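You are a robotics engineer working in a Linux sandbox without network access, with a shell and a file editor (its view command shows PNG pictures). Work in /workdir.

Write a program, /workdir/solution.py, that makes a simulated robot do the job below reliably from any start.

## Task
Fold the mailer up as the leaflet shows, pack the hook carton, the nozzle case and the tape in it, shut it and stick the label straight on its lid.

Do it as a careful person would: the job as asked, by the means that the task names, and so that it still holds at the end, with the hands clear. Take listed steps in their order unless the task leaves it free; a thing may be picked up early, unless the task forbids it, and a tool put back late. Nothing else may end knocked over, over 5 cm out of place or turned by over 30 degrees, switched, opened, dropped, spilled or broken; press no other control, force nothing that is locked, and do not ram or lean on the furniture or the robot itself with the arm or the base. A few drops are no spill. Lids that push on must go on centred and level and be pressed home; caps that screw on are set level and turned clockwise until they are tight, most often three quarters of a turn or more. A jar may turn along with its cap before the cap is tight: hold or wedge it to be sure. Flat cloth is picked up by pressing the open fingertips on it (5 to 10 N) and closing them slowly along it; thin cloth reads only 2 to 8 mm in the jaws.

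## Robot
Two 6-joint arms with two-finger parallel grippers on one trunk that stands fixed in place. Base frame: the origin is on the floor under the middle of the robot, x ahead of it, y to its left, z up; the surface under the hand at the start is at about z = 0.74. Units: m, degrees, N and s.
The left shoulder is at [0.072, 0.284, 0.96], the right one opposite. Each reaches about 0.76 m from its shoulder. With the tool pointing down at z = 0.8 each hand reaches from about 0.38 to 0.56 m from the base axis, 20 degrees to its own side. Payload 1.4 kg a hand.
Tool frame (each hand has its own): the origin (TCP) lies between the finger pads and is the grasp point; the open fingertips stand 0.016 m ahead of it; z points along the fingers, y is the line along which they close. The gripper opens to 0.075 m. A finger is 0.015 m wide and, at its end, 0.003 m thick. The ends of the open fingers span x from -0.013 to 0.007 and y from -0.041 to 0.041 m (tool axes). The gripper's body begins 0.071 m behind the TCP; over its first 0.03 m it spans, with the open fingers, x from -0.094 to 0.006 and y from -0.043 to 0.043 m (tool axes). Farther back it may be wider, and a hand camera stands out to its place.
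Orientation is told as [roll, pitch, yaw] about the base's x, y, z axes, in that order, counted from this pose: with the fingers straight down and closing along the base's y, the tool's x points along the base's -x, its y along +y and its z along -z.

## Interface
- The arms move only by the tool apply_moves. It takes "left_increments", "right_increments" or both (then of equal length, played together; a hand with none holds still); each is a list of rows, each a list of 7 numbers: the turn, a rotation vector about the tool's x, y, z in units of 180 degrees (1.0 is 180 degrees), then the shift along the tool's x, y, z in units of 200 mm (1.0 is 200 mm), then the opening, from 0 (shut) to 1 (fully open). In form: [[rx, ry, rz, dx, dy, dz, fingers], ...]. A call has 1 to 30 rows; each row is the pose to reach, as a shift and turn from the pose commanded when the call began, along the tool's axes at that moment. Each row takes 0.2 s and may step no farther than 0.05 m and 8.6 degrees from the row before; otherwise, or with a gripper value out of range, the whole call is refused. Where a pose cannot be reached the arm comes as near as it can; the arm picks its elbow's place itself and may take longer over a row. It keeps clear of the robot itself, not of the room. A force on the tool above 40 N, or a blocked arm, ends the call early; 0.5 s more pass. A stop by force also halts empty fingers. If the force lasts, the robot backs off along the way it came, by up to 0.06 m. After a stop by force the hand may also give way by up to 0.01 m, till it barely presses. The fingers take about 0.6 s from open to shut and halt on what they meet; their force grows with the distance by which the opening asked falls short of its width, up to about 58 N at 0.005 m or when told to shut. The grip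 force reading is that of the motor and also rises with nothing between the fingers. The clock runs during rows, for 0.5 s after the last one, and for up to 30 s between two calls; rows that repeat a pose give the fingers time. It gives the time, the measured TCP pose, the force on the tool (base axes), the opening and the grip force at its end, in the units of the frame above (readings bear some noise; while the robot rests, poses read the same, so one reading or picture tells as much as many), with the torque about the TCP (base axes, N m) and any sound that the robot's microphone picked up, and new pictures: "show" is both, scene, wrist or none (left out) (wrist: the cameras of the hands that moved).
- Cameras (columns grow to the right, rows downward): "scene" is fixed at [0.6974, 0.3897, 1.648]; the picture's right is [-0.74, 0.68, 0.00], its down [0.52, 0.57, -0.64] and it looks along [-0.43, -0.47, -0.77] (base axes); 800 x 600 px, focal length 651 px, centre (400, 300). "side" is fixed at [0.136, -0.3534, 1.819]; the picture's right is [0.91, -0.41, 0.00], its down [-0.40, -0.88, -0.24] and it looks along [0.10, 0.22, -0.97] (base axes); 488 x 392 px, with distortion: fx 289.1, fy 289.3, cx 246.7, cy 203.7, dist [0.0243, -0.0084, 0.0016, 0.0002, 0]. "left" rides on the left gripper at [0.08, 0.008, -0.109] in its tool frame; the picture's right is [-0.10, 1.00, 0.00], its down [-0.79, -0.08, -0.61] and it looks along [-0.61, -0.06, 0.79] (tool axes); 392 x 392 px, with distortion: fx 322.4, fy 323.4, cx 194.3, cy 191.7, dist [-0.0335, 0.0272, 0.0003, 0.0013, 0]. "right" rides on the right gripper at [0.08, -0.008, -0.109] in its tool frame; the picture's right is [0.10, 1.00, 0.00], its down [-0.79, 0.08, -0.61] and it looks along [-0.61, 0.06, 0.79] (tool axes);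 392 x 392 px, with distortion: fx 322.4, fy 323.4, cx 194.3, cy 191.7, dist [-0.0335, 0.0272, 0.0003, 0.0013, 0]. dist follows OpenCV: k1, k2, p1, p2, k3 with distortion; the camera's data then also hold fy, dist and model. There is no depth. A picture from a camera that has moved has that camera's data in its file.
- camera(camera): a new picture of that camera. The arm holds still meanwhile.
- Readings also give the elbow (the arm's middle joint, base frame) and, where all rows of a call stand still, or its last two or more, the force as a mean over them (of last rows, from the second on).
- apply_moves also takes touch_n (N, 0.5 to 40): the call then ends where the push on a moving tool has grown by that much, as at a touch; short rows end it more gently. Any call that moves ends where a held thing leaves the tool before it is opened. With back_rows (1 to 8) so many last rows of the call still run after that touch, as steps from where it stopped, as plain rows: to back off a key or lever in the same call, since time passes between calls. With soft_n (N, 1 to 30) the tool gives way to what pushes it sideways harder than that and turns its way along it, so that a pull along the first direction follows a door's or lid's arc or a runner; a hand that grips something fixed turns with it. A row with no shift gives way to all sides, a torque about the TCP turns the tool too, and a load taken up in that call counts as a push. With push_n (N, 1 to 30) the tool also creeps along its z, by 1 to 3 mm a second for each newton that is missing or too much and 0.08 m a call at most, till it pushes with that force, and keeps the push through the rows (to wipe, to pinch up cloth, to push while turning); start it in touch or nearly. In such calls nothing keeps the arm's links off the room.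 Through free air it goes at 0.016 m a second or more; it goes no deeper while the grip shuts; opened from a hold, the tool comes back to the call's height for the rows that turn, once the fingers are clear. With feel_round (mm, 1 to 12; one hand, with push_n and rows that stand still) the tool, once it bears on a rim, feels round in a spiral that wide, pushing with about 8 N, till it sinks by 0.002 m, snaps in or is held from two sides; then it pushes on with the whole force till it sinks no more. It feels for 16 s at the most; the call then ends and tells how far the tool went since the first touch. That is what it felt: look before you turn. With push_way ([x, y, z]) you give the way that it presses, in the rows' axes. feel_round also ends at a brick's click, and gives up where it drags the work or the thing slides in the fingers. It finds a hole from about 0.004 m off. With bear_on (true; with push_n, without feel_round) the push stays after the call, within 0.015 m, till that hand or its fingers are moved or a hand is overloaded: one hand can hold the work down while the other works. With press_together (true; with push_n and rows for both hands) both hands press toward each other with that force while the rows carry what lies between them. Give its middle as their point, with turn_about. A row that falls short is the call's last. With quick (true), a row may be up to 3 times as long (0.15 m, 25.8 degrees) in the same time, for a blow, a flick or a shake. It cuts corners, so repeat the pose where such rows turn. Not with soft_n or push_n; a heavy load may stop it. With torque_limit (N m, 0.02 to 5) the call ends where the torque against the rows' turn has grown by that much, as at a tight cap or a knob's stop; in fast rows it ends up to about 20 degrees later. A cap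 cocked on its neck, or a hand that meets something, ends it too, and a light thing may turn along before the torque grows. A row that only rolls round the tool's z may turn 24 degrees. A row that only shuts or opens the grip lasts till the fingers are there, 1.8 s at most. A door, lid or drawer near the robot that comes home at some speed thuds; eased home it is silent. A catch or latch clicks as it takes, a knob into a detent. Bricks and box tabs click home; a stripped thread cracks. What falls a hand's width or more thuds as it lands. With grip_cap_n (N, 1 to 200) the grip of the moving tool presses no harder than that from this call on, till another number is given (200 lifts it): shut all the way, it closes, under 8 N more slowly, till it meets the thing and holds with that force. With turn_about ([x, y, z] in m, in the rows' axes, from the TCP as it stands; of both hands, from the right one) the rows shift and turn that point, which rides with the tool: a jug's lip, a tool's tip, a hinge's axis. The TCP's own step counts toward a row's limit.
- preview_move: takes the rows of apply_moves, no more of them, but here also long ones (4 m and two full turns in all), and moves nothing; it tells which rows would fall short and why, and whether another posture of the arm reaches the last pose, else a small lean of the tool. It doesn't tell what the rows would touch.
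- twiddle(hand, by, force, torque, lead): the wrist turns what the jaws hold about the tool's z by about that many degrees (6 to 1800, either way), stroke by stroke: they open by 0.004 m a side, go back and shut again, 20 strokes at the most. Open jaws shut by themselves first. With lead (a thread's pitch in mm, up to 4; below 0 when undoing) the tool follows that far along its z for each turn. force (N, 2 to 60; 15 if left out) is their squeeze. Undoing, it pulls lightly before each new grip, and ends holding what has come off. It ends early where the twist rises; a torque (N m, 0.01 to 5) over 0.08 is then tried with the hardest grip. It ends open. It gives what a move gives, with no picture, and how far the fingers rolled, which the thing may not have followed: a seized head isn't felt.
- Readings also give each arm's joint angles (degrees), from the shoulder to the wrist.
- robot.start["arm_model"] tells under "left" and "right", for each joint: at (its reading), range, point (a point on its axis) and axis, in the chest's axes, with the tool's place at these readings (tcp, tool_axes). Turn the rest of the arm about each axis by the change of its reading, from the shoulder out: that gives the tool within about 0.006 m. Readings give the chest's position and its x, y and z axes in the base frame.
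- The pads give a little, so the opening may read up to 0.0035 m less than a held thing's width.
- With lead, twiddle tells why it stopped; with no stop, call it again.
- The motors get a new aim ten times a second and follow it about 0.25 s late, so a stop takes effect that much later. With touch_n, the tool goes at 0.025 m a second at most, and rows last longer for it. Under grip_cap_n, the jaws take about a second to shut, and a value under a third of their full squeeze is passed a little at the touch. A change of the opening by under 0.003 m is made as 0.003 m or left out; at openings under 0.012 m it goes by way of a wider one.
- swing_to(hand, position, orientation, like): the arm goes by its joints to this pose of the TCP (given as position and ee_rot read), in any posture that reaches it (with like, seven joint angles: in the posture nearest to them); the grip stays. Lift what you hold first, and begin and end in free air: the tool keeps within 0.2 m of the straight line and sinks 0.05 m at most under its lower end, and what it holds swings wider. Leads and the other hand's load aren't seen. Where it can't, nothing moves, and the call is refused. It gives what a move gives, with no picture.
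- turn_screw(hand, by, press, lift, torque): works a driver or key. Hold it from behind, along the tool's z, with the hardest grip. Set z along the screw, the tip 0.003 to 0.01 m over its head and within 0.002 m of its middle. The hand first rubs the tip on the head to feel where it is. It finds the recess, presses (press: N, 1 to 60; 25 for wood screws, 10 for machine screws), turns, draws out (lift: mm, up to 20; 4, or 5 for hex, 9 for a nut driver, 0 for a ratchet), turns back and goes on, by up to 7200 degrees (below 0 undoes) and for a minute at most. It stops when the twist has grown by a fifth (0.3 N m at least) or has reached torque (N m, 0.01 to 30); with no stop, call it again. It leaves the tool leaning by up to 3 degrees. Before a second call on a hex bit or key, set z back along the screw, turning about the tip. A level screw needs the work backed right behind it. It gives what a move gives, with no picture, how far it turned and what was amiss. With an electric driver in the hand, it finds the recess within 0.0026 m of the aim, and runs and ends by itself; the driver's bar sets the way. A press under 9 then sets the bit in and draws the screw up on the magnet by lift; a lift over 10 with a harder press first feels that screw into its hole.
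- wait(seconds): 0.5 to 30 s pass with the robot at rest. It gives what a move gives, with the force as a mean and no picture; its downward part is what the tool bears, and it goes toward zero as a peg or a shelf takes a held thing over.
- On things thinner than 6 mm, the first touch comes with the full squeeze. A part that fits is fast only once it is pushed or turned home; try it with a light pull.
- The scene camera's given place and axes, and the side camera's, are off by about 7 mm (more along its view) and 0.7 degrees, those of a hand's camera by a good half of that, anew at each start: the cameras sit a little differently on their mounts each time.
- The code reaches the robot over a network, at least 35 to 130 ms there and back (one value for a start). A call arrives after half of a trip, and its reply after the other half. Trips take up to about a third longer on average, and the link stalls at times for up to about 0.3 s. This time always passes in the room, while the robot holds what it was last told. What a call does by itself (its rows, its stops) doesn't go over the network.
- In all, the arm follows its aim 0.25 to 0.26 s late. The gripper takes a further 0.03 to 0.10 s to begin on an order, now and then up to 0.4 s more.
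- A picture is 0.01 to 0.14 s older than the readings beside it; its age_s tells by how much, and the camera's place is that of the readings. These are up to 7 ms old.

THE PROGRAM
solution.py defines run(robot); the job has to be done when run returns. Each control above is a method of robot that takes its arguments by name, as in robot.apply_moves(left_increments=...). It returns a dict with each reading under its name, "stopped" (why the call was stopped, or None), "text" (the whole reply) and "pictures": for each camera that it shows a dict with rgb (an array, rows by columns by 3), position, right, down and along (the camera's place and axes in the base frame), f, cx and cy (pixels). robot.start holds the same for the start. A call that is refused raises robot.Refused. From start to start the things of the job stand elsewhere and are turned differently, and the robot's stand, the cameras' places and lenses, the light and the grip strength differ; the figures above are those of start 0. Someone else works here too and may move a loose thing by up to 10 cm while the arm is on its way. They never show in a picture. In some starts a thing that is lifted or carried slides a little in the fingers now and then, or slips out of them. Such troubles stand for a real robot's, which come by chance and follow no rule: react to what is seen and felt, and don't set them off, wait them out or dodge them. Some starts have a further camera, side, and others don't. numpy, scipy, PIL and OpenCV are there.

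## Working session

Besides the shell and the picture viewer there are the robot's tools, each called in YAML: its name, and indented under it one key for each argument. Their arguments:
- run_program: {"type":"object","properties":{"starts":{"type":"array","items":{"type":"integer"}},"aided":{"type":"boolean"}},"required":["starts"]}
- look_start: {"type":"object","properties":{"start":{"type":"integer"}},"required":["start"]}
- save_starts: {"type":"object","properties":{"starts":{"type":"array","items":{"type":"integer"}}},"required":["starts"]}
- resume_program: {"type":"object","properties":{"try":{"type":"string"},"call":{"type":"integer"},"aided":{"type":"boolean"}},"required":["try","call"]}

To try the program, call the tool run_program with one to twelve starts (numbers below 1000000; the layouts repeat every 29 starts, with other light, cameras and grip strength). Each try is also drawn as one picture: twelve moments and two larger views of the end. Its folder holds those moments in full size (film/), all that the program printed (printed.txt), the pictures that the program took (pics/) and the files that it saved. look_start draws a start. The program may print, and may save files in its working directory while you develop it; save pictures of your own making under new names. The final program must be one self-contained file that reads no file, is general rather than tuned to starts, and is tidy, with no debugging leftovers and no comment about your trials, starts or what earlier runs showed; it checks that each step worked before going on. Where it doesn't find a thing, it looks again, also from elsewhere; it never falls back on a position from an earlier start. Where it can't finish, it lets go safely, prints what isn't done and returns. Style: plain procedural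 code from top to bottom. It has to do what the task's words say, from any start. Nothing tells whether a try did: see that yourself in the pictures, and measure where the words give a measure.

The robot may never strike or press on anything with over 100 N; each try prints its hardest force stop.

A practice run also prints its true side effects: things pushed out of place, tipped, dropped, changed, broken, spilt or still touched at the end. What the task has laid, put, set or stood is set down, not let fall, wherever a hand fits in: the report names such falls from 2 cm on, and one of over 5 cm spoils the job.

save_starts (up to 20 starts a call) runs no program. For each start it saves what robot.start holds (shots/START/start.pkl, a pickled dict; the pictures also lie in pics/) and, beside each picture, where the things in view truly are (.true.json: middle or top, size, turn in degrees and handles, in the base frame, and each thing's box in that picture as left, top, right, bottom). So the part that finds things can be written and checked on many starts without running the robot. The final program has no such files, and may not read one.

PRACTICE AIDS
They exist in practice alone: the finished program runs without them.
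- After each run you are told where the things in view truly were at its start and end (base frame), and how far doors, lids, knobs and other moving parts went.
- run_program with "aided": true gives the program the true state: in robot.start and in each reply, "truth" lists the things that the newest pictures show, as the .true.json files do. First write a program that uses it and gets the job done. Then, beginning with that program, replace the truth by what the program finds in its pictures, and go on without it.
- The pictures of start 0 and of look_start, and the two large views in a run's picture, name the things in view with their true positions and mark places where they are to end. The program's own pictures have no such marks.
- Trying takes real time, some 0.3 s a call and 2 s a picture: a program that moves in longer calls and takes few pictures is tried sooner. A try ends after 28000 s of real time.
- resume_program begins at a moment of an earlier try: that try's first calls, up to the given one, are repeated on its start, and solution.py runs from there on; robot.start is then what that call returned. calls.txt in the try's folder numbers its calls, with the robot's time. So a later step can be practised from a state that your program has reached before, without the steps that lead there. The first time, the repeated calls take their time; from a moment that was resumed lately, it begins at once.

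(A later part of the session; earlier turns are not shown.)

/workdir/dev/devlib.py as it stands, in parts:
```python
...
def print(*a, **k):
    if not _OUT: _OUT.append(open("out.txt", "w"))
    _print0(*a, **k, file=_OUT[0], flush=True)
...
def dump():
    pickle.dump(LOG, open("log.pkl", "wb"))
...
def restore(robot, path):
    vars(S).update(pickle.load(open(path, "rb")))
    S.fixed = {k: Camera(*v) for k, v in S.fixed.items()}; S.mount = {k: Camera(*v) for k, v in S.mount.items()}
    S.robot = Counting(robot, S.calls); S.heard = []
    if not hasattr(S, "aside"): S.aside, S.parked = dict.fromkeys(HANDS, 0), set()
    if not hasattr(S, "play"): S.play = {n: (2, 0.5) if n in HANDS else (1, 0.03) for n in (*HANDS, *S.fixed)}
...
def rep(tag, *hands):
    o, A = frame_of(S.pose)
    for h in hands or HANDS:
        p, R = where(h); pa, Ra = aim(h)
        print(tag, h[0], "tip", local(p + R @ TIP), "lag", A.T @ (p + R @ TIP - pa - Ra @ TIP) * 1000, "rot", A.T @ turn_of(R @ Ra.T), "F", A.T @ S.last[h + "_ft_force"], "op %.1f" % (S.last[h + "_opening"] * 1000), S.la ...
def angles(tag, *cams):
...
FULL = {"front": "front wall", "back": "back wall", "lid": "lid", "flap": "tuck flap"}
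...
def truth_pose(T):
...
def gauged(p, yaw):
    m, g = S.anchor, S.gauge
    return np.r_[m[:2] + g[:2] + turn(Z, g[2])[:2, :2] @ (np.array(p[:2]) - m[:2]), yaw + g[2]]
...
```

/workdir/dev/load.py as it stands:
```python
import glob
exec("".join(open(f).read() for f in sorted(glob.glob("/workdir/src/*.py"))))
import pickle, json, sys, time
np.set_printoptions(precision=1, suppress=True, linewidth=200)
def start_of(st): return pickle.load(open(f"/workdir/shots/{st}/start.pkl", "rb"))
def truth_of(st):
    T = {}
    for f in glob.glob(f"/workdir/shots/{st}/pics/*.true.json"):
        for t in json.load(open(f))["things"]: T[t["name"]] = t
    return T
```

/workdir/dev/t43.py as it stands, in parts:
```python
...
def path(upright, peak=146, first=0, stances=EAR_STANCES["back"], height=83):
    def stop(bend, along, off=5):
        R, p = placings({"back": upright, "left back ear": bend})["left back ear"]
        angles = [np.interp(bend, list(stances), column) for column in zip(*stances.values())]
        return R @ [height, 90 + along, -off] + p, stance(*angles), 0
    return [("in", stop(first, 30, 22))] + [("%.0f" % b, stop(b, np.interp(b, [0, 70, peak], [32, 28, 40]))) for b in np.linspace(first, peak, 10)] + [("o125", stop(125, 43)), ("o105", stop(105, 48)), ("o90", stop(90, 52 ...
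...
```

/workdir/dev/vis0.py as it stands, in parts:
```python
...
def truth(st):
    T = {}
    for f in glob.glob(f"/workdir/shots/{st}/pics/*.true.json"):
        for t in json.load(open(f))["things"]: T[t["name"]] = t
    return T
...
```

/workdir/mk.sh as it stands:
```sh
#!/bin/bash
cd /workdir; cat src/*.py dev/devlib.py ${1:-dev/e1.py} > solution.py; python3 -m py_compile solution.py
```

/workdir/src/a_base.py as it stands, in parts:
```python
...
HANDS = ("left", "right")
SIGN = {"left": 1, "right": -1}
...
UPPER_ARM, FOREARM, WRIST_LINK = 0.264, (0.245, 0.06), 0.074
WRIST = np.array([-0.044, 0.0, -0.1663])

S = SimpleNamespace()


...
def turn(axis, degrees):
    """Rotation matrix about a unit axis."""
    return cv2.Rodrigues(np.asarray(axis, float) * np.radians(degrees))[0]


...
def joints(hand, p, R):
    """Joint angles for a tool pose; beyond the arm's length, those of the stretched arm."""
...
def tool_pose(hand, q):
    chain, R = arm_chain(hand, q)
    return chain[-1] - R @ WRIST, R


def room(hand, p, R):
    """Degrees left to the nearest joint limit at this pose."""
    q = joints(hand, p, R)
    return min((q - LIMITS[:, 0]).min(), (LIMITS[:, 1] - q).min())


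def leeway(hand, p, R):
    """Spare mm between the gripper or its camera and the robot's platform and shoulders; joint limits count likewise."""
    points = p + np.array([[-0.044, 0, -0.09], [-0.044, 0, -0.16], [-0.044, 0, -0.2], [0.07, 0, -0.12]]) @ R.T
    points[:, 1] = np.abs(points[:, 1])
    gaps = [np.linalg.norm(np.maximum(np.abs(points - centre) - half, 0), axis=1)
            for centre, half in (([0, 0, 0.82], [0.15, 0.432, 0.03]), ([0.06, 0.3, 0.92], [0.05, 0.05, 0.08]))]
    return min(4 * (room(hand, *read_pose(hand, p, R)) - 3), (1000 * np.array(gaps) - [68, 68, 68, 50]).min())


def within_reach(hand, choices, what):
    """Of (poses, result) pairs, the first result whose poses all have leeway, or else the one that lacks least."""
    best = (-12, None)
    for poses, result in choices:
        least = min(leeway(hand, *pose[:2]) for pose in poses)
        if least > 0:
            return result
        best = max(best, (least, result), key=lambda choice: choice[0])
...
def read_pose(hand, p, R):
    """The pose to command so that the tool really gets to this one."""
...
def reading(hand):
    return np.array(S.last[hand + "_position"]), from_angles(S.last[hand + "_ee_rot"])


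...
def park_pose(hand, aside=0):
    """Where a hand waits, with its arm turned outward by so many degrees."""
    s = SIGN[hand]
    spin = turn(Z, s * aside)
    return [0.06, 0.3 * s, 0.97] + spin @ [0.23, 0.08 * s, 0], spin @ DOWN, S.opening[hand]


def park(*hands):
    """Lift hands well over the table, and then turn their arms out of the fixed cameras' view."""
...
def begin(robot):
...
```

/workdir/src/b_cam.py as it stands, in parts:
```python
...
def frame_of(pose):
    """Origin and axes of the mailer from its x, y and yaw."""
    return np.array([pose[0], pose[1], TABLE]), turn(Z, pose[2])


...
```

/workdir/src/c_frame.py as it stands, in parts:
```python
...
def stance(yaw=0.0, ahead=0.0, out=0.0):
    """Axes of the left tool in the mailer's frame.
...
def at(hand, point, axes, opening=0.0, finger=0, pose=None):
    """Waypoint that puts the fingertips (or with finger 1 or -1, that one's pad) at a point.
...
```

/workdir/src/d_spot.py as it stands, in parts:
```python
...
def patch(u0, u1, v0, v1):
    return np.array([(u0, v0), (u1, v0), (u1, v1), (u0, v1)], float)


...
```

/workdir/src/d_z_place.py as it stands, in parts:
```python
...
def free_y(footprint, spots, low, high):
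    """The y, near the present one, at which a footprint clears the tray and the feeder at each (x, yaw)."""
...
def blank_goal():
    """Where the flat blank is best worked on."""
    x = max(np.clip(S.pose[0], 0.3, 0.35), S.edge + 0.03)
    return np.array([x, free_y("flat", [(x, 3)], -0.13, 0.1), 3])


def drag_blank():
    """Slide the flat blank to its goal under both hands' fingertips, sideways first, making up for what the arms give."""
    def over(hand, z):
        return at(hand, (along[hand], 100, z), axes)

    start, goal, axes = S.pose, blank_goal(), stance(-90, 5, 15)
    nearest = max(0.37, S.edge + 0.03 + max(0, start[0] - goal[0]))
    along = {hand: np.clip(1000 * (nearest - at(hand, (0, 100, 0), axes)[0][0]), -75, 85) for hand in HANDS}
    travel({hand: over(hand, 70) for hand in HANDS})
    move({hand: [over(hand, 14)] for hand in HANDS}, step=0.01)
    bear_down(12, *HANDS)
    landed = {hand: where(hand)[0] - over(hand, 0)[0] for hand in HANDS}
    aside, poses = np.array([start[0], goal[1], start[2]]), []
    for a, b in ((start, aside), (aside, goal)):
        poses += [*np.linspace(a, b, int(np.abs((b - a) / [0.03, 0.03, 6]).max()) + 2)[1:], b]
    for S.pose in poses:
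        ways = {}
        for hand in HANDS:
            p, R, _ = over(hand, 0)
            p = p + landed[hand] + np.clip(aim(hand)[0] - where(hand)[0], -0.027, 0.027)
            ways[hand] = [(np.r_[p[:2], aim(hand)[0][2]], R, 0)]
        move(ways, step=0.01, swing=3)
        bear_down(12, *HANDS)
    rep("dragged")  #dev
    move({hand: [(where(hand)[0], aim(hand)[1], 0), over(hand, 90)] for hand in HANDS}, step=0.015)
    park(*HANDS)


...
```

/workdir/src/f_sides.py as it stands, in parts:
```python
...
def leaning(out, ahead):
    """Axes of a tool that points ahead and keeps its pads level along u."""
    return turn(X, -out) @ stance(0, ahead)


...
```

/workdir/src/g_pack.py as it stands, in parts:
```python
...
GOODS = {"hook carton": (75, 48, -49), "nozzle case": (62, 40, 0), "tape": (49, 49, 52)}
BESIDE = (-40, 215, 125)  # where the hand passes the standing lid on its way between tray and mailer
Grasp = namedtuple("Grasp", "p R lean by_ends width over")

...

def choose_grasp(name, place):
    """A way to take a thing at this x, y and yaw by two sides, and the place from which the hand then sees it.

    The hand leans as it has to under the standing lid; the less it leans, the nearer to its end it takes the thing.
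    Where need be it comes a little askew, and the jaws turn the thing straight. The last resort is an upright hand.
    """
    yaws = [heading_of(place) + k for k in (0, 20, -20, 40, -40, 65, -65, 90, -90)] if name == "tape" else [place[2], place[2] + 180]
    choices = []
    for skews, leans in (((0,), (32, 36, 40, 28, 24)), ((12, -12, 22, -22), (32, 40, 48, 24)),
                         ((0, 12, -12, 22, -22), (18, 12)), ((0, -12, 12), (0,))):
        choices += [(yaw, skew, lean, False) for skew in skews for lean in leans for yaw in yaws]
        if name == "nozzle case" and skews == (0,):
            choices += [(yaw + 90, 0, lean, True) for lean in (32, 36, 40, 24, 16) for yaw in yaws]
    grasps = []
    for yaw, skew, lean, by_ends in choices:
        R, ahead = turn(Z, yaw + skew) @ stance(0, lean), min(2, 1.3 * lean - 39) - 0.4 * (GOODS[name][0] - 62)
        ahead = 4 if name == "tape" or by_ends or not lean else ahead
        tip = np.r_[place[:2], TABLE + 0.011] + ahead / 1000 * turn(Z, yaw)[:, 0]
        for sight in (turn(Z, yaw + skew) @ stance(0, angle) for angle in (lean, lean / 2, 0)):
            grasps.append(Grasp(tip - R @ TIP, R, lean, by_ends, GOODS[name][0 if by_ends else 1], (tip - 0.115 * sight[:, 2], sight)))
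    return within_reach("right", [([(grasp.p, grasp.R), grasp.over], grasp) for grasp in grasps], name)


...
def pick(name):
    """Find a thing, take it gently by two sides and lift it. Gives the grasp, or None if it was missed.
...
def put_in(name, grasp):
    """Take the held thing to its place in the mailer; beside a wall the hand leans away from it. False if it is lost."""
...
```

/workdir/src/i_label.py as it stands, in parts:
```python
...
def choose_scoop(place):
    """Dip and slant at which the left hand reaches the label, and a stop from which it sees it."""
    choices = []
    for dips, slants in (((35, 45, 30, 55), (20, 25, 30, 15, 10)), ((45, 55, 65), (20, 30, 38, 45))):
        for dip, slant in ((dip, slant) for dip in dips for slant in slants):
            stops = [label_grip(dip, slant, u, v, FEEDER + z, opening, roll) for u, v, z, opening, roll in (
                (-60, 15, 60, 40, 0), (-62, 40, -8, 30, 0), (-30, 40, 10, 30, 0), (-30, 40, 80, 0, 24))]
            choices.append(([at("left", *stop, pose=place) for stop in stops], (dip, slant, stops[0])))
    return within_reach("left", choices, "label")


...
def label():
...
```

View /workdir/runs/154_start181/film.png

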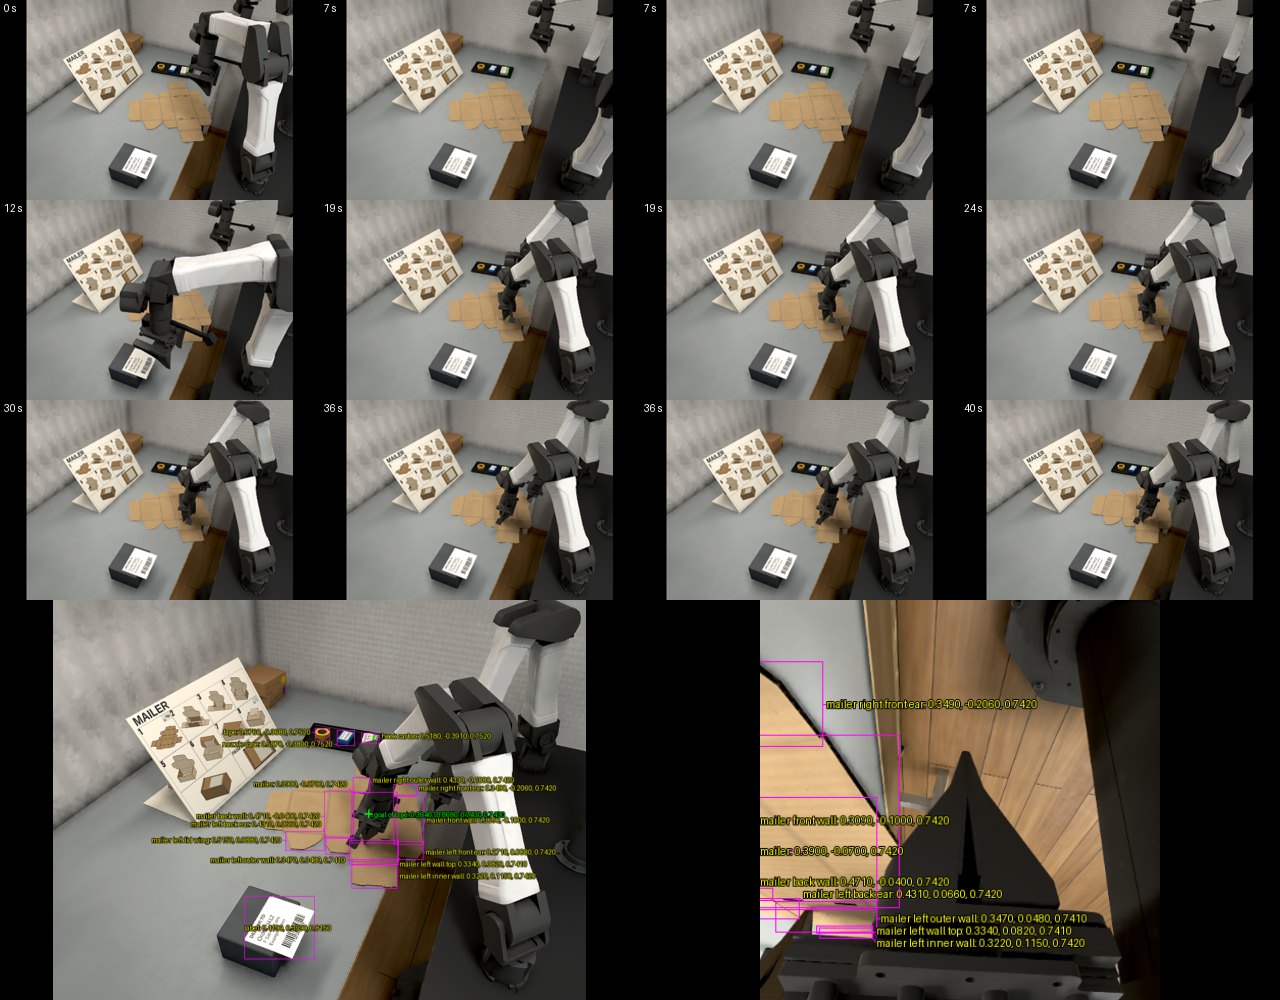

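```bash
cd /workdir && cat > /tmp/p.py <<'EOF'
import sys; sys.path.insert(0,'dev'); from sub import sub
sub('d_z_place.py', '''    start, goal, axes = S.pose, blank_goal(), stance(-90, 5, 15)
    nearest = max(0.37, S.edge + 0.03 + max(0, start[0] - goal[0]))
    along = {hand: np.clip(1000 * (nearest - at(hand, (0, 100, 0), axes)[0][0]), -75, 85) for hand in HANDS}
''', '''    start, goal, axes, along = S.pose, blank_goal(), stance(-90, 5, 15), {}
    for hand in HANDS:
        first, last = (at(hand, (0, 100, 0), axes, pose=pose)[0][0] for pose in (start, goal))
        along[hand] = np.clip(1000 * max(0.37 - first, S.edge + 0.05 - min(first, last)), -75, 85)
''')
EOF
python3 /tmp/p.py; cat > dev/t64.py <<'EOF'
exec(open('dev/load.py').read())
class R0: pass
for st in range(29):
    if not glob.glob(f'shots/{st}'): continue
    r=R0(); r.start=start_of(st); begin(r)
    m=truth_of(st).get('mailer')
    S.pose=start=np.r_[m['centre'][:2],(m['yaw']+180)%180-90]
    S.edge=min(start[0]-0.12,0.352)
    goal=np.r_[max(np.clip(S.pose[0], 0.3, 0.35), S.edge + 0.03), -0.03, 3]; axes=stance(-90,5,15)
    out=[]
    for hand in HANDS:
        first, last = (at(hand, (0, 100, 0), axes, pose=pose)[0][0] for pose in (start, goal))
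        a = np.clip(1000 * max(0.37 - first, S.edge + 0.05 - min(first, last)), -75, 85)
        old=np.clip(1000*(max(0.37, S.edge + 0.03 + max(0, start[0] - goal[0]))-first),-75,85)
        out.append((round(old),round(a),round(room(hand,*at(hand,(a,100,0),axes)[:2])),round(room(hand,*at(hand,(a,100,0),axes,pose=goal)[:2]))))
    print(st,start*[1000,1000,1],out)
EOF
python3 dev/t64.py; tail -42 runs/152_start177/calls.txt | awk '{printf "%s:%s:%s ", $1,$2,substr($4,1,3)}'; echo; sed -n 585,625p runs/152_start178/calls.txt | awk '{printf "%s:%s:%s ", $1,$2,substr($4,1,3)}'; echo; sed -n 370,420p runs/152_start180/calls.txt | awk '{printf "%s:%s:%s ", $1,$2,substr($4,1,3)}'
```

```text
0 [ 306. -111.   21.] [(85, 85, 69, 65), (28, 28, 25, 47)]
1 [ 438. -130.  -11.] [(-21, 25, 26, 62), (19, 14, 50, 54)]
2 [ 318. -106.   -2.] [(50, 50, 63, 60), (57, 57, 46, 54)]
3 [383.   1.  -3.] [(-17, -17, 58, 53), (-6, -6, 58, 49)]
4 [266. -78.  -6.] [(85, 85, 65, 64), (85, 85, 40, 54)]
5 [355.  24.  13.] [(40, 40, 53, 65), (-7, -7, 52, 48)]
6 [318.   0.  19.] [(85, 85, 53, 66), (19, 19, 44, 47)]
7 [407. -69.  31.] [(22, 18, 68, 60), (-75, -17, 15, 46)]
8 [ 373. -129.  -18.] [(-34, -34, 57, 50), (30, 30, 44, 54)]
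9 [456. -51.   4.] [(9, 27, 53, 66), (-6, 16, 44, 53)]
10 [ 430. -177.  -11.] [(-29, 17, 11, 60), (11, 6, 43, 52)]
11 [293.  22.  -4.] [(71, 71, 55, 61), (85, 85, 60, 54)]
12 [263. -85. -23.] [(68, 68, 52, 60), (85, 85, 29, 54)]
13 [ 357. -136.  -15.] [(-13, -13, 58, 54), (41, 41, 44, 53)]
14 [421.  48.   1.] [(-16, 8, 52, 58), (-19, -3, 61, 49)]
15 [ 354. -126.  -12.] [(-4, -4, 59, 56), (39, 39, 44, 53)]
16 [472.   1.  -5.] [(-8, 27, 48, 66), (10, 16, 56, 52)]
17 [383.  92.  -6.] [(-23, -23, 41, 52), (-1, -1, 65, 50)]
18 [365.  36.  -5.] [(-3, -3, 52, 56), (15, 15, 63, 54)]
19 [329.  43.  14.] [(68, 68, 50, 67), (17, 17, 54, 49)]
20 [327. -63.  13.] [(68, 68, 66, 66), (21, 21, 40, 50)]
21 [ 261. -104.    0.] [(85, 85, 66, 64), (85, 85, 41, 54)]
22 [434.  74.   5.] [(4, 21, 52, 61), (-14, 10, 53, 53)]
23 [306.  70.   1.] [(67, 67, 49, 61), (64, 64, 66, 55)]
24 [354. -53. -20.] [(-18, -18, 48, 53), (53, 53, 49, 52)]
25 [300. -16.  -6.] [(60, 60, 59, 58), (82, 82, 54, 54)]
26 [412.   9. -16.] [(-55, -1, 39, 56), (2, -12, 61, 47)]
27 [309. -46.  -4.] [(55, 55, 64, 59), (70, 70, 51, 54)]
28 [330.   2.   4.] [(49, 49, 57, 63), (34, 34, 58, 54)]
321:436.7:app 322:437.6:app 323:438.6:app 324:440.5:app 325:441.6:app 326:443.0:app 327:443.1:cam 328:443.3:cam 329:443.4:cam 330:443.6:cam 331:448.1:app 332:452.1:app 333:454.4:app 334:455.7:app 335:456.7:app 336:458.2:app 337:459.6:app 338:461.1:app 339:462.8:app 340:464.2:app 341:465.8:app 342:467.3:app 343:468.7:app 344:470.2:app 345:471.6:app 346:473.1:app 347:474.6:app 348:476.0:app 349:477.4:app 350:478.9:app 351:480.1:app 352:481.6:app 353:482.7:app 354:484.1:app 355:485.4:app 356:486.6:app 357:489.6:app 358:490.5:app 359:491.9:app 360:493.2:app 361:494.4:app 362:496.7:app 
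585:764.4:app 586:766.3:app 587:768.5:app 588:768.5:cam 589:768.6:cam 590:768.6:cam 591:768.7:cam 592:771.9:app 593:772.0:cam 594:772.0:cam 595:776.1:app 596:776.2:cam 597:777.6:app 598:778.3:app 599:781.3:app 600:782.8:app 601:788.4:app 602:791.4:app 603:793.7:app 604:793.7:cam 605:795.1:app 606:799.0:app 607:799.1:cam 608:799.1:cam 609:800.2:app 610:801.6:app 611:802.5:app 612:803.3:app 613:804.6:app 614:805.4:app 615:806.5:app 616:807.5:app 617:808.2:app 618:809.5:app 
370:491.4:app 371:492.2:app 372:493.8:app 373:494.6:app 374:495.4:app 375:496.7:app 376:498.1:app 377:501.1:app 378:501.2:cam 379:501.3:cam 380:501.4:cam 381:501.5:cam 382:505.3:app 383:505.3:cam 384:505.4:cam 385:510.9:app 386:511.0:cam 387:513.0:app 388:514.3:app 389:515.8:app 390:519.5:app 391:520.7:app 392:522.2:app 393:523.0:app 394:526.7:app 395:526.8:cam 396:526.9:cam 397:532.4:app 398:532.4:cam 399:534.4:app 400:535.9:app 401:537.3:app 402:541.1:app 403:542.3:app 404:543.6:app 405:547.4:app 406:549.6:app 407:551.6:app 408:552.6:app 409:554.0:app 410:554.9:app 411:556.4:app 412:560.1:app 413:560.2:cam 414:560.3:cam 415:560.4:cam 416:560.5:cam 417:564.6:app 418:564.7:cam 419:564.8:cam 420:564.9:cam 
```

```bash
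cd /workdir && cat >> dev/devlib.py <<'EOF'
def adopt(robot, ck):
    """Calibration of another try on the same start, state from the truth."""
    restore(robot, "/workdir/runs/" + ck)
    S.last = robot.start if "left_position" in robot.start else robot.wait(seconds=0.5)
    S.command = {h: reading(h) for h in HANDS}; S.opening = {h: S.last[h + "_opening"] for h in HANDS}
    S.aside, S.parked = dict.fromkeys(HANDS, 0), set()
    T = angles("adopt", *S.fixed, *HANDS); tp = truth_pose(T); S.pose = gauged(tp, tp[2])
    S.folds.update({k: T["mailer " + n]["now"] for k, n in FULL.items() if "mailer " + n in T})
    rep("adopted")
EOF
cat > dev/e7.py <<'EOF'
def run(robot):
    try:
        adopt(robot, "154_start180/ck_3.pkl")
        park("right"); angles("parked", "scene", "side")
        for _ in range(2):
            g = pick("hook carton"); angles("picked", "scene", "side")
            if g: break
        put_in("hook carton", g); angles("put", "scene", "side", "right")
    except Exception:
        import traceback; print(traceback.format_exc())
    finally: dump()
EOF
./mk.sh dev/e7.py
```

```text
(no output)
```

resume_program:
  try: "152_start180"
  call: 377
  aided: true

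```text
start 180: the program ran to its end; ended at 553 s after 42 calls; force stops 0; side effects: none; picture: runs/155_start180/film.png
truly, at the start (base frame, m): mailer middle [0.318, 0.0, 0.741], turned -71.0 degrees; hook carton middle [0.46, -0.349, 0.752], turned -102.0 degrees; mailer inside top [0.321, 0.002, 0.743], turned -71.0 degrees; nozzle case middle [0.383, -0.327, 0.752], turned -112.0 degrees; tape middle [0.306, -0.305, 0.752], turned 74.0 degrees; label middle [0.386, 0.368, 0.815], turned -116.0 degrees; mailer front wall middle [0.236, -0.028, 0.741], turned to 0.0 degrees (shut 90.0, open 0.0); mailer left outer wall middle [0.276, 0.119, 0.741], turned to -0.0 degrees (shut 90.0, open 0.0); mailer left front ear middle [0.2, 0.08, 0.741], turned to -0.0 degrees (shut 90.0, open 0.0); order tray middle [0.383, -0.327, 0.746], turned -106.0 degrees; mailer left wall top middle [0.264, 0.153, 0.741], turned to 0.0 degrees (shut 90.0, open 0.0); mailer right inner wall middle [0.383, -0.186, 0.741], turned to 0.0 degrees (shut 90.0, open 0.0); mailer back wall middle [0.399, 0.029, 0.741], turned to -0.0 degrees (shut 90.0, open 0.0); mailer left back ear middle [0.36, 0.136, 0.741], turned to 0.0 degrees (shut 90.0, open 0.0); mailer right front ear middle [0.275, -0.135, 0.741], turned to -0.0 degrees (shut 90.0, open 0.0); mailer right wall top middle [0.371, -0.152, 0.741], turned to 0.0 degrees (shut 90.0, open 0.0)
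truly, at the end (base frame, m): mailer middle [0.403, -0.007, 0.741], turned -91.0 degrees; hook carton middle [0.407, 0.04, 0.751], turned 176.0 degrees; mailer inside top [0.407, -0.007, 0.743], turned -91.0 degrees; nozzle case middle [0.383, -0.327, 0.752], turned -112.0 degrees; tape middle [0.306, -0.305, 0.752], turned 74.0 degrees; label middle [0.386, 0.368, 0.815], turned -116.0 degrees; mailer lid middle [0.459, -0.009, 0.859], turned to -0.4 degrees (shut 90.0, open 0.0); mailer left wall top middle [0.404, 0.083, 0.807], turned to 80.0 degrees (shut 90.0, open 0.0); mailer front wall middle [0.348, -0.006, 0.774], turned to 88.9 degrees (shut 90.0, open 0.0); mailer left lid wing middle [0.461, 0.097, 0.859], turned to 0.0 degrees (shut 90.0, open 0.0); mailer tuck flap middle [0.461, -0.009, 0.94], turned to 0.0 degrees (shut 90.0, open 0.0); mailer left inner wall middle [0.404, 0.079, 0.776], turned to 99.3 degrees (shut 90.0, open 0.0); mailer left front ear middle [0.374, 0.083, 0.773], turned to 89.5 degrees (shut 90.0, open 0.0); mailer left outer wall middle [0.404, 0.086, 0.774], turned to 89.6 degrees (shut 90.0, open 0.0); mailer back wall middle [0.457, -0.008, 0.774], turned to 88.9 degrees (shut 90.0, open 0.0); mailer right wall top middle [0.401, -0.098, 0.807], turned to 82.9 degrees (shut 90.0, open 0.0)
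truly, parts that move: mailer front wall turns from 90 (shut) to 0 (open) degrees: 0 at the start, -0.3 to 110 on the way, 88.9 at the end; mailer left outer wall turns from 90 (shut) to 0 (open) degrees: -0 at the start, -0 to 90.9 on the way, 89.6 at the end; mailer left front ear turns from 90 (shut) to 0 (open) degrees: -0 at the start, -0 to 140.6 on the way, 89.5 at the end; mailer left wall top turns from 90 (shut) to 0 (open) degrees: 0 at the start, 0 to 98.8 on the way, 80 at the end; mailer right inner wall turns from 90 (shut) to 0 (open) degrees: 0 at the start, -0.1 to 110.2 on the way, 96.4 at the end; mailer back wall turns from 90 (shut) to 0 (open) degrees: -0 at the start, -0 to 137.2 on the way, 88.9 at the end; mailer left back ear turns from 90 (shut) to 0 (open) degrees: 0 at the start, -1.2 to 135.1 on the way, 89.5 at the end; mailer right front ear turns from 90 (shut) to 0 (open) degrees: -0 at the start, -0 to 137.4 on the way, 89.5 at the end
```

```bash
cd /workdir; cat runs/155_start180/out.txt | cut -c1-220; cat runs/155_start180/calls.txt | awk '{printf "%s:%s:%s ", $1,$2,substr($4,1,3)}' | tail -c 700; echo; grep -n -A12 "CK 3" runs/154_start180/out.txt | cut -c1-200
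```

```text
adopt TRUE (array([403.,  -7., 741.]), -1.0, 0) BW=89 FW=89 RBE=90 RFE=90 RIW=96 RLW=-12 ROW=90 RWT=83
adopted l tip [-104.3  387.4  212.5] lag [ 0. -0.  0.] rot [0. 0. 0.] F [-1.1 -0.7 -0.8] op 30.3 
adopted r tip [ -25.5 -165.1  139.2] lag [ 0. -0.  0.] rot [0. 0. 0.] F [-3.5 -0.4 -0.8] op 75.0 
parked TRUE (array([403.,  -7., 741.]), -1.0, 0) LOW=90 LWT=80 RFE=90 RIW=96 RLW=-12 ROW=90 RWT=83
search hook carton 0.74
close look 0.86 [-3. -3.  0.]
  spot error [-1.7 -0.3] 2
gripped 32 False r tip [  62.3 -336.7   11.7] lag [-0.2  1.   0.7] rot [0.3 0.5 0.3] F [-1.1 -0.6  0.5] op 47.1 
STOP stopped in row 3 (right hand): the held thing left the tool; the comma
picked TRUE (array([403.,  -7., 741.]), -1.0, 0) BW=89 RFE=90 RIW=96 RLW=-12 ROW=90 RWT=83
search hook carton 0.67
close look 0.79 [ 0. 14.  5.]
  spot error [0.4 8.7] 2
gripped 32 False r tip [  76.8 -291.    11.2] lag [ 1.2 -0.2  0.2] rot [ 0.1  0.1 -0.1] F [-1.2  0.5  0.5] op 47.4 
picked TRUE (array([403.,  -7., 741.]), -1.0, 0) LWT=80 RFE=90 RIW=96 RLW=-12 ROW=90 RWT=83
down r tip [ 6.4 48.  17.7] lag [-0.2 -1.  -0.3] rot [-0.3  0.3  0.1] F [ 0.1 -0.6  0.5] op 47.4 
put TRUE (array([403.,  -7., 741.]), -1.0, 0) BW=89 FW=89 LBE=90 LFE=90 LIW=99 LOW=90 LWT=80 RIW=96 RWT=83
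370:491.4:app 371:492.2:app 372:493.8:app 373:494.6:app 374:495.4:app 375:496.7:app 376:498.1:app 377:501.1:app 378:501.2:cam 379:501.3:cam 380:501.4:cam 381:501.5:cam 382:504.5:app 383:504.6:cam 384:504.7:cam 385:504.8:cam 386:504.9:cam 387:509.9:app 388:510.0:cam 389:511.8:app 390:513.2:app 391:514.6:app 392:518.4:app 393:519.5:app 394:521.0:app 395:521.9:app 396:522.0:cam 397:522.1:cam 398:522.2:cam 399:522.3:cam 400:529.9:app 401:530.0:cam 402:531.8:app 403:533.2:app 404:534.6:app 405:538.4:app 406:539.5:app 407:540.5:app 408:540.6:cam 409:540.7:cam 410:543.9:app 411:546.1:app 412:548.1:app 413:549.1:app 414:550.3:app 415:551.3:app 416:552.7:app 417:552.8:cam 418:552.9:cam 419:553.1:cam 
68:CK 3 call 471 t 607.9 wall 1108
69-search hook carton 0.74
70-close look 0.85 [-3. -4.  0.]
71-  spot error [-1.7 -1.3] 2
72-gripped 32 False r tip [  57.2 -339.3   12. ] lag [1.3 0.2 1. ] rot [-0.1 -0.1  0.1] F [-1.  -0.2  0.2] op 46.9 
73-down r tip [ 6.1 48.9 19. ] lag [-0.5 -0.1  1. ] rot [-0.3  0.3  0.3] F [ 0.6 -0.8  1.1] op 46.9 
74-seen_inside:2 c494 t642 (391 -8 -0) moved 0 1 0 err [ 0.1  1.1 -0.3] tilt 0.7 sh 0.98 
75-packed hook carton 0.84 [13.9 48. ]
76-  items  hook 13 49 11 y-1 t0
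77-search nozzle case 0.84
78-close look 0.87 [-4. -8.  0.]
79-  spot error [-3.7 -6. ] 2
80-gripped 32 False r tip [ -23.8 -324.4   11.3] lag [-0.5  0.8  0.3] rot [-0.2  0.1  0.1] F [ 0.3 -0.7 -1. ] op 39.4 
```

View /workdir/runs/152_start180/film.png

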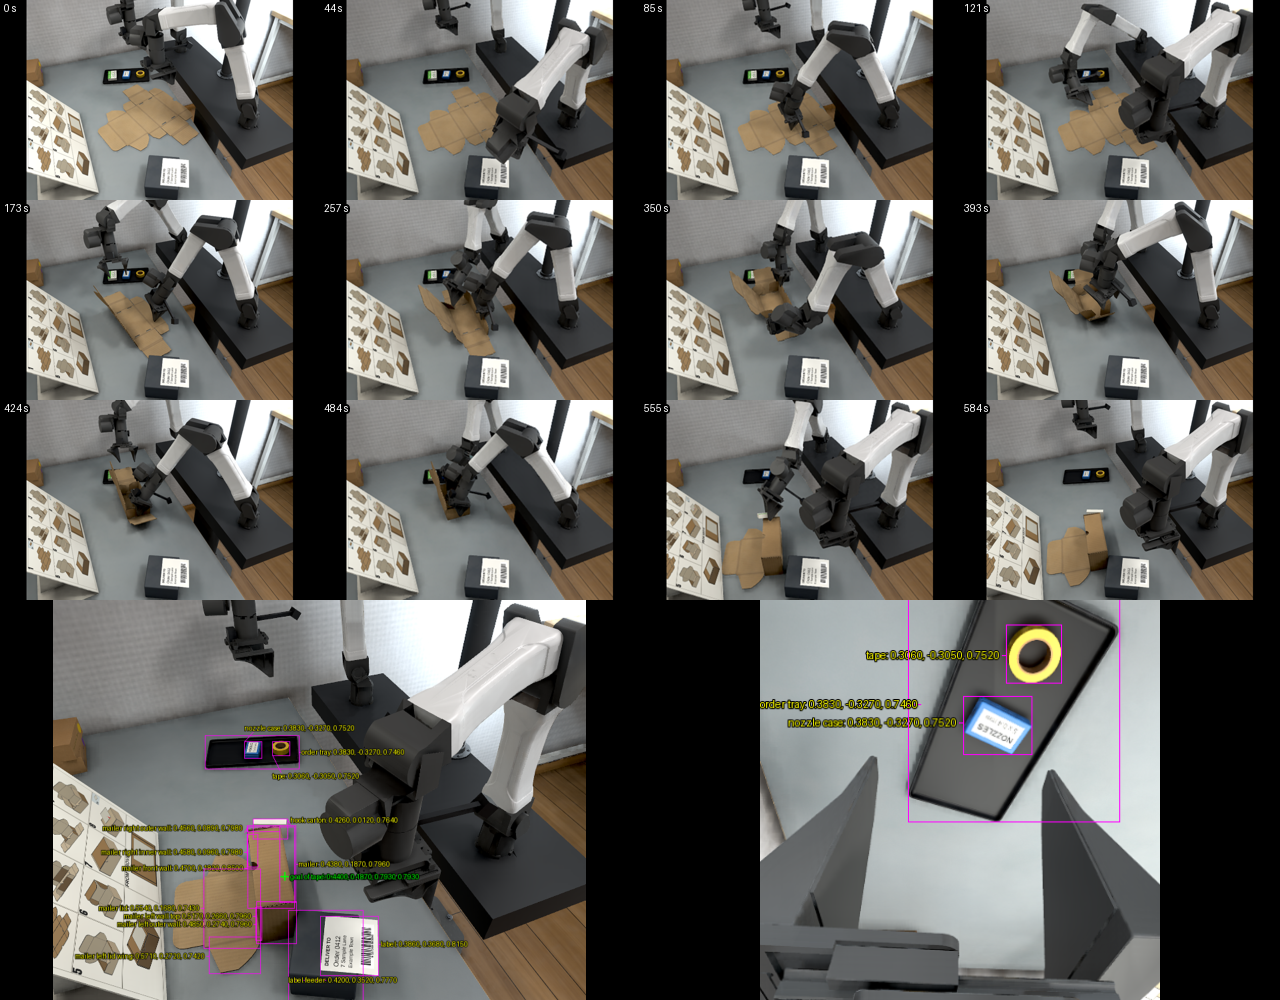

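```bash
cd /workdir && cat > dev/t65.py <<'EOF'
exec(open('dev/load.py').read())
class R0: pass
PTS=np.array([[-0.044, 0, -0.09], [-0.044, 0, -0.16], [-0.044, 0, -0.2], [0.08, 0, -0.12]])
def mgap(p,R):
    o,A=frame_of(S.pose); pts=(p+PTS@R.T-o)@A*1000
    g=[np.linalg.norm(np.maximum(np.abs(pts-c)-h,0),axis=1) for c,h in (([0,0,34],[57,95,34]),([57,0,118],[6,138,52]),([57,0,200],[6,78,32]))]
    return (np.array(g)-[62,40,40,28]).min()
def path(a,b): return [tool_pose('right',q) for q in np.linspace(joints('right',*a[:2]),joints('right',*b[:2]),9)]
def report(name,place):
    g=choose_grasp(name,place); v=GOODS[name][2]
    axes = stance(-90, 0, g.lean) if g.by_ends else leaning(-v / 4.7, g.lean)
    return [round(x) for x in (mgap(g.p,g.R),mgap(*g.over),min(mgap(*q) for q in path(park_pose('right'),g.over)),min(mgap(*q) for q in path(g.over,at('right',BESIDE,axes))))]
for st in range(29):
    r=R0(); r.start=start_of(st); begin(r); T=truth_of(st); S.pose=np.array([0.40,-0.01,0])
    print(st,[report(n,np.r_[T[n]['centre'][:2],T[n]['yaw']]) for n in GOODS if n in T])
S.pose=np.array([0.403,-0.007,-1])
for y in (-0.349,-0.32,-0.30,-0.28,-0.26):
    print(y,[report('hook carton',np.r_[x,y,yaw]) for x in (0.46,0.48) for yaw in (-102,-90,-80)])
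EOF
python3 dev/t65.py
```

```text
0 [[350, 349, 238, 99], [269, 257, 234, 88], [198, 201, 201, 78]]
1 [[247, 239, 227, 99], [154, 128, 128, 83], [174, 157, 157, 59]]
2 [[110, 64, 64, 62], [141, 97, 97, 85], [269, 263, 235, 78]]
3 [[265, 276, 233, 99], [181, 185, 185, 86], [101, 107, 107, 68]]
4 [[117, 141, 141, 99], [192, 200, 200, 88], [270, 270, 238, 78]]
5 [[65, 76, 76, 76], [141, 140, 140, 88], [223, 224, 221, 78]]
6 [[39, 11, 8, -10], [146, 202, 202, 88], [160, 221, 219, 78]]
7 [[78, 26, 26, 18], [199, 185, 185, 80], [191, 173, 173, 44]]
8 [[308, 348, 238, 94], [245, 285, 234, 85], [184, 188, 188, 78]]
9 [[130, 140, 140, 90], [207, 206, 204, 79], [260, 248, 225, 63]]
10 [[248, 295, 237, 92], [220, 190, 190, 81], [290, 260, 227, 54]]
11 [[25, 5, 5, 5], [67, 65, 65, 65], [168, 187, 187, 78]]
12 [[199, 203, 203, 60], [185, 144, 144, 87], [368, 395, 238, 78]]
13 [[119, 68, 68, 41], [121, 69, 69, 51], [239, 237, 228, 78]]
14 [[185, 203, 201, 91], [102, 116, 116, 71], [21, 37, 37, 36]]
15 [[72, 33, 33, 33], [186, 186, 186, 70], [165, 158, 158, 49]]
16 [[74, 81, 81, 79], [151, 147, 147, 84], [229, 215, 213, 72]]
17 [[78, 139, 139, 99], [99, 147, 147, 88], [140, 149, 149, 77]]
18 [[39, 73, 73, 73], [111, 167, 167, 79], [94, 91, 91, 54]]
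19 [[-10, 8, 8, 8], [45, 48, 48, 48], [167, 193, 192, 78]]
20 [[81, 29, 29, 29], [99, 52, 52, 52], [179, 188, 188, 78]]
21 [[197, 198, 198, 99], [126, 120, 120, 88], [146, 155, 155, 77]]
22 [[38, -3, -3, -10], [11, -28, -28, -28], [129, 122, 122, 60]]
23 [[134, 190, 190, 96], [143, 194, 194, 73], [152, 139, 139, 48]]
24 [[113, 107, 107, 99], [191, 191, 191, 86], [167, 160, 160, 70]]
25 [[287, 328, 238, 99], [226, 267, 238, 88], [155, 175, 169, 78]]
26 [[101, 153, 153, 99], [147, 184, 184, 85], [197, 183, 183, 66]]
27 [[215, 235, 218, 95], [132, 148, 148, 79], [51, 65, 65, 55]]
28 [[37, 20, 5, -2], [10, 13, 2, -19], [92, 122, 122, 78]]
-0.349 [[40, 11, 9, -10], [32, -21, -21, -21], [36, 0, 0, 0], [50, 30, 14, 1], [34, -10, -10, -11], [34, -16, -16, -16]]
-0.32 [[15, 33, 33, 32], [3, -28, -28, -28], [9, -2, -2, -2], [29, 44, 44, 34], [7, -12, -12, -12], [5, -22, -22, -22]]
-0.3 [[2, 26, 26, 26], [-17, -28, -28, -28], [-7, -2, -2, -2], [20, 38, 38, 31], [-8, -12, -12, -12], [-15, -22, -22, -22]]
-0.28 [[94, 149, 149, 91], [-28, -28, -28, -28], [-11, -1, -1, -1], [94, 148, 148, 88], [-12, -13, -13, -23], [-28, -21, -21, -21]]
-0.26 [[74, 129, 129, 88], [-28, -28, -28, -28], [-11, -6, -6, -6], [74, 129, 129, 85], [-12, -13, -16, -25], [-28, -21, -21, -21]]
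```

```bash
cd /workdir && cat > /tmp/p.py <<'EOF'
import sys; sys.path.insert(0,'dev'); from sub import sub
sub('a_base.py', '''def leeway(hand, p, R):
    """Spare mm between the gripper or its camera and the robot's platform and shoulders; joint limits count likewise."""
    points = p + np.array([[-0.044, 0, -0.09], [-0.044, 0, -0.16], [-0.044, 0, -0.2], [0.07, 0, -0.12]]) @ R.T
    points[:, 1] = np.abs(points[:, 1])
    gaps = [np.linalg.norm(np.maximum(np.abs(points - centre) - half, 0), axis=1)
            for centre, half in (([0, 0, 0.82], [0.15, 0.432, 0.03]), ([0.06, 0.3, 0.92], [0.05, 0.05, 0.08]))]
    return min(4 * (room(hand, *read_pose(hand, p, R)) - 3), (1000 * np.array(gaps) - [68, 68, 68, 50]).min())


def within_reach(hand, choices, what):
    """Of (poses, result) pairs, the first result whose poses all have leeway, or else the one that lacks least."""
    best = (-12, None)
    for poses, result in choices:
        least = min(leeway(hand, *pose[:2]) for pose in poses)
        if least > 0:
''', '''def distances(points, blocks):
    """From each point to the nearest of some blocks, which are given by their middles and half sizes."""
    return np.min([np.linalg.norm(np.maximum(np.abs(points - middle) - half, 0), axis=1) for middle, half in blocks], 0)


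def leeway(hand, p, R):
    """Spare mm between the gripper or its camera and the robot's platform and shoulders; joint limits count likewise."""
    gaps = distances((p + HAND_PARTS @ R.T) * [1000, 1000 * SIGN[hand], 1000], TRUNK)
    return min(4 * (room(hand, *read_pose(hand, p, R)) - 3), (gaps - [68, 68, 68, 50]).min())


def within_reach(choices, what):
    """Of (leeway, result) pairs, the first result that has leeway, or else the one that lacks least."""
    best = (-12, None)
    for least, result in choices:
        if least > 0:
''')
sub('a_base.py', '''WRIST = np.array([-0.044, 0.0, -0.1663])
''', '''WRIST = np.array([-0.044, 0.0, -0.1663])
HAND_PARTS = np.array([[-0.044, 0, -0.09], [-0.044, 0, -0.16], [-0.044, 0, -0.2], [0.07, 0, -0.12]])  # gripper, camera
TRUNK = [([0, 0, 820], [150, 432, 30]), ([60, 300, 920], [50, 50, 80])]  # middles and half sizes, mm
''')
sub('i_label.py', '''            choices.append(([at("left", *stop, pose=place) for stop in stops], (dip, slant, stops[0])))
    return within_reach("left", choices, "label")''', '''            least = min(leeway("left", *at("left", *stop, pose=place)[:2]) for stop in stops)
            choices.append((least, (dip, slant, stops[0])))
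    return within_reach(choices, "label")''')
sub('g_pack.py', '''    return within_reach("right", [([(grasp.p, grasp.R), grasp.over], grasp) for grasp in grasps], name)''',
'''    return within_reach(((grasp_leeway(grasp), grasp) for grasp in grasps), name)''')
sub('g_pack.py', '''def choose_grasp(name, place):''', '''def grasp_leeway(grasp):
    """The least leeway that a grasp leaves to the robot, and on the way to and from it to the open mailer (mm)."""
    poses, (origin, axes) = [(grasp.p, grasp.R), grasp.over], frame_of(S.pose)
    least = min(leeway("right", *pose) for pose in poses)
    for end in (park_pose("right"), at("right", BESIDE, leaning(0, grasp.lean))):
        poses += [tool_pose("right", q) for q in np.linspace(joints("right", *grasp.over), joints("right", *end[:2]), 8)[1:5]]
    gaps = [distances((p + HAND_PARTS @ R.T - origin) @ axes * 1000, OPEN_MAILER) for p, R in poses]
    return min(least, (np.array(gaps) - [70, 50, 50, 48]).min())


def choose_grasp(name, place):''')
sub('g_pack.py', '''Grasp = namedtuple(''', '''OPEN_MAILER = [([0, 0, 34], [57, 95, 34]), ([60, 0, 118], [9, 138, 52]), ([57, 0, 200], [6, 78, 32])]  # as blocks, mm
Grasp = namedtuple(''')
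EOF
python3 /tmp/p.py; cat > dev/t65.py <<'EOF'
exec(open('dev/load.py').read())
class R0: pass
def report(name,place):
    t=time.time()
    try: g=choose_grasp(name,place)
    except Failed: return None
    yaw=np.degrees(np.arctan2(-g.R[0,1],g.R[1,1])); skew=0 if name=='tape' else (yaw-place[2]+45)%90-45
    return "%d%s/%d/sk%d/%.1fs"%(g.lean,'E' if g.by_ends else '',grasp_leeway(g),round(skew),time.time()-t)
for st in range(29):
    r=R0(); r.start=start_of(st); begin(r); T=truth_of(st)
    goods=np.array([T[n]['centre'][:2] for n in GOODS]); label=np.r_[T['label']['centre'][:2],T['label']['yaw']+90]
    row = max((a - b for a in goods for b in goods), key=np.linalg.norm)
    S.obstacles = [patch(*bounds) @ turn(Z, yaw)[:2, :2].T / 1000 + centre for bounds, yaw, centre in (
        ((-130, 130, -65, 65), np.degrees(np.arctan2(row[1], row[0])), goods.mean(0)), ((-46, 96, -60, 60), label[2], label[:2]))]
    S.pose=np.array([0.40,-0.05,0]); S.pose[1]=free_y("box", [(0.39, 0)], -0.01, 0.04)
    print(st,round(S.pose[1]*1000),[report(n,np.r_[T[n]['centre'][:2],T[n]['yaw']]) for n in GOODS if n in T])
S.pose=np.array([0.403,-0.007,-1])
for y in (-0.349,-0.32,-0.30,-0.28,-0.26):
    print(y,[report('hook carton',np.r_[x,y,yaw]) for x in (0.46,0.48) for yaw in (-102,-90,-80)])
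for x in (0.34,0.38,0.42):
  for y in (-0.22,-0.18,-0.14):
    print(x,y,[report('hook carton',np.r_[x,y,yaw]) for yaw in (0,30,60,90,120,150)])
EOF
python3 dev/t65.py
```

```text
0 -10 ['32/23/sk0/0.0s', '32/50/sk0/0.0s', '32/62/sk0/0.0s']
1 -10 ['32/112/sk0/0.0s', '32/82/sk0/0.0s', '32/70/sk0/0.0s']
2 -10 ['32/44/sk0/0.0s', '32/79/sk0/0.0s', '32/46/sk0/0.0s']
3 -10 ['32/114/sk0/0.0s', '32/92/sk0/0.0s', '32/73/sk0/0.0s']
4 -10 ['32/32/sk0/0.0s', '32/26/sk0/0.0s', '32/18/sk0/0.0s']
5 -10 ['32/57/sk0/0.0s', '32/75/sk0/0.0s', '32/48/sk0/0.0s']
6 -10 ['32/23/sk0/0.0s', '32/87/sk0/0.0s', '32/6/sk0/0.1s']
7 -10 ['32/3/sk0/0.0s', '32E/71/sk0/0.1s', '32/33/sk0/0.0s']
8 -10 ['32/14/sk0/0.0s', '32/111/sk0/0.0s', '32/68/sk0/0.0s']
9 -10 ['32/69/sk0/0.0s', '32/83/sk0/0.0s', '32/95/sk0/0.0s']
10 -10 ['32/10/sk0/0.0s', '32E/85/sk0/0.1s', '40/6/sk0/0.1s']
11 -10 ['32/11/sk0/0.0s', '32/54/sk0/0.0s', '32/30/sk0/0.0s']
12 -10 ['0/20/sk0/0.3s', '32E/32/sk0/0.1s', '32/3/sk0/0.1s']
13 -10 ['32/22/sk0/0.0s', '32/38/sk0/0.0s', '32/49/sk0/0.0s']
14 -10 ['32/78/sk0/0.0s', '32/62/sk0/0.0s', '32/11/sk0/0.0s']
15 -10 ['32/18/sk0/0.0s', '32/13/sk0/0.0s', '32/61/sk0/0.0s']
16 -10 ['32/62/sk0/0.0s', '32/80/sk0/0.0s', '32/98/sk0/0.0s']
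17 -5 ['32/34/sk0/0.0s', '32/58/sk0/0.0s', '32/80/sk0/0.0s']
18 -10 ['32/28/sk0/0.0s', '32/27/sk0/0.0s', '32/59/sk0/0.0s']
19 -10 ['32/0/sk12/0.1s', '32/26/sk0/0.0s', '32/15/sk0/0.0s']
20 -10 ['32/17/sk0/0.0s', '32/36/sk0/0.0s', '32/19/sk0/0.1s']
21 -10 ['32/27/sk0/0.0s', '32/97/sk0/0.0s', '32/76/sk0/0.0s']
22 -10 ['40/-5/sk22/0.4s', '32E/52/sk0/0.1s', '32/67/sk0/0.0s']
23 -10 ['32/15/sk0/0.0s', '32/69/sk0/0.0s', '32/58/sk0/0.0s']
24 -10 ['32/95/sk0/0.0s', '32/14/sk0/0.0s', '32/83/sk0/0.0s']
25 -10 ['32/88/sk0/0.0s', '32/10/sk0/0.0s', '32/12/sk0/0.1s']
26 -10 ['32/91/sk0/0.0s', '32/89/sk0/0.0s', '32/82/sk0/0.0s']
27 -10 ['32/89/sk0/0.0s', '32/73/sk0/0.0s', '32/42/sk0/0.0s']
28 -10 ['32/14/sk12/0.1s', '32/53/sk0/0.0s', '32/55/sk0/0.0s']
-0.349 ['32/25/sk0/0.0s', '32/20/sk0/0.0s', '32/24/sk0/0.0s', '32/26/sk0/0.0s', '32/20/sk0/0.0s', '32/22/sk0/0.0s']
-0.32 ['32/65/sk0/0.0s', '32/13/sk0/0.0s', '32/1/sk0/0.0s', '32/9/sk0/0.0s', '32/16/sk0/0.0s', '32/3/sk0/0.0s']
-0.3 ['32/77/sk0/0.0s', '32/25/sk0/0.0s', '32/13/sk0/0.0s', '32/73/sk0/0.0s', '32/28/sk0/0.0s', '32/15/sk0/0.0s']
-0.28 ['32/72/sk0/0.0s', '32/37/sk0/0.0s', '32/26/sk0/0.0s', '32/68/sk0/0.0s', '32/40/sk0/0.0s', '32/27/sk0/0.0s']
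-0.26 ['32/65/sk0/0.0s', '32/50/sk0/0.0s', '32/7/sk0/0.0s', '32/63/sk0/0.0s', '32/52/sk0/0.0s', '32/9/sk0/0.0s']
0.34 -0.22 ['32/2/sk0/0.0s', '32/17/sk0/0.0s', '32/65/sk0/0.0s', '32/66/sk0/0.0s', '32/26/sk0/0.0s', '32/19/sk0/0.0s']
0.34 -0.18 ['32/5/sk0/0.0s', '32/17/sk0/0.0s', '32/44/sk0/0.0s', '32/45/sk0/0.0s', '32/15/sk0/0.0s', '32/19/sk0/0.0s']
0.34 -0.14 ['32/3/sk0/0.0s', '32/8/sk0/0.0s', '32/12/sk0/0.0s', '32/13/sk0/0.0s', '32/7/sk0/0.0s', '40/1/sk12/0.1s']
0.38 -0.22 ['32/26/sk0/0.0s', '32/42/sk0/0.0s', '32/54/sk0/0.0s', '32/49/sk0/0.0s', '24/1/sk0/0.1s', '32/40/sk0/0.0s']
0.38 -0.18 ['32/26/sk0/0.0s', '32/31/sk0/0.0s', '32/28/sk0/0.0s', '32/21/sk0/0.0s', '32/9/sk0/0.0s', '32/17/sk0/0.0s']
0.38 -0.14 ['32/0/sk12/0.1s', '32/5/sk0/0.0s', '32/10/sk0/0.0s', '32/3/sk0/0.0s', '48/0/sk-12/0.1s', '12/0/sk-22/0.4s']
0.42 -0.22 ['32/21/sk0/0.0s', '32/29/sk0/0.0s', '32/32/sk0/0.0s', '32/31/sk0/0.0s', '32/27/sk-12/0.1s', '32/10/sk0/0.0s']
0.42 -0.18 ['36/0/sk0/0.0s', '36/5/sk0/0.0s', '36/5/sk0/0.0s', '36/1/sk0/0.0s', '40/2/sk-12/0.1s', '40/0/sk12/0.1s']
0.42 -0.14 ['48/3/sk22/0.2s', '48/6/sk12/0.1s', '48/4/sk-12/0.1s', '48/-3/sk-22/0.4s', None, '40/-8/sk22/0.4s']
```

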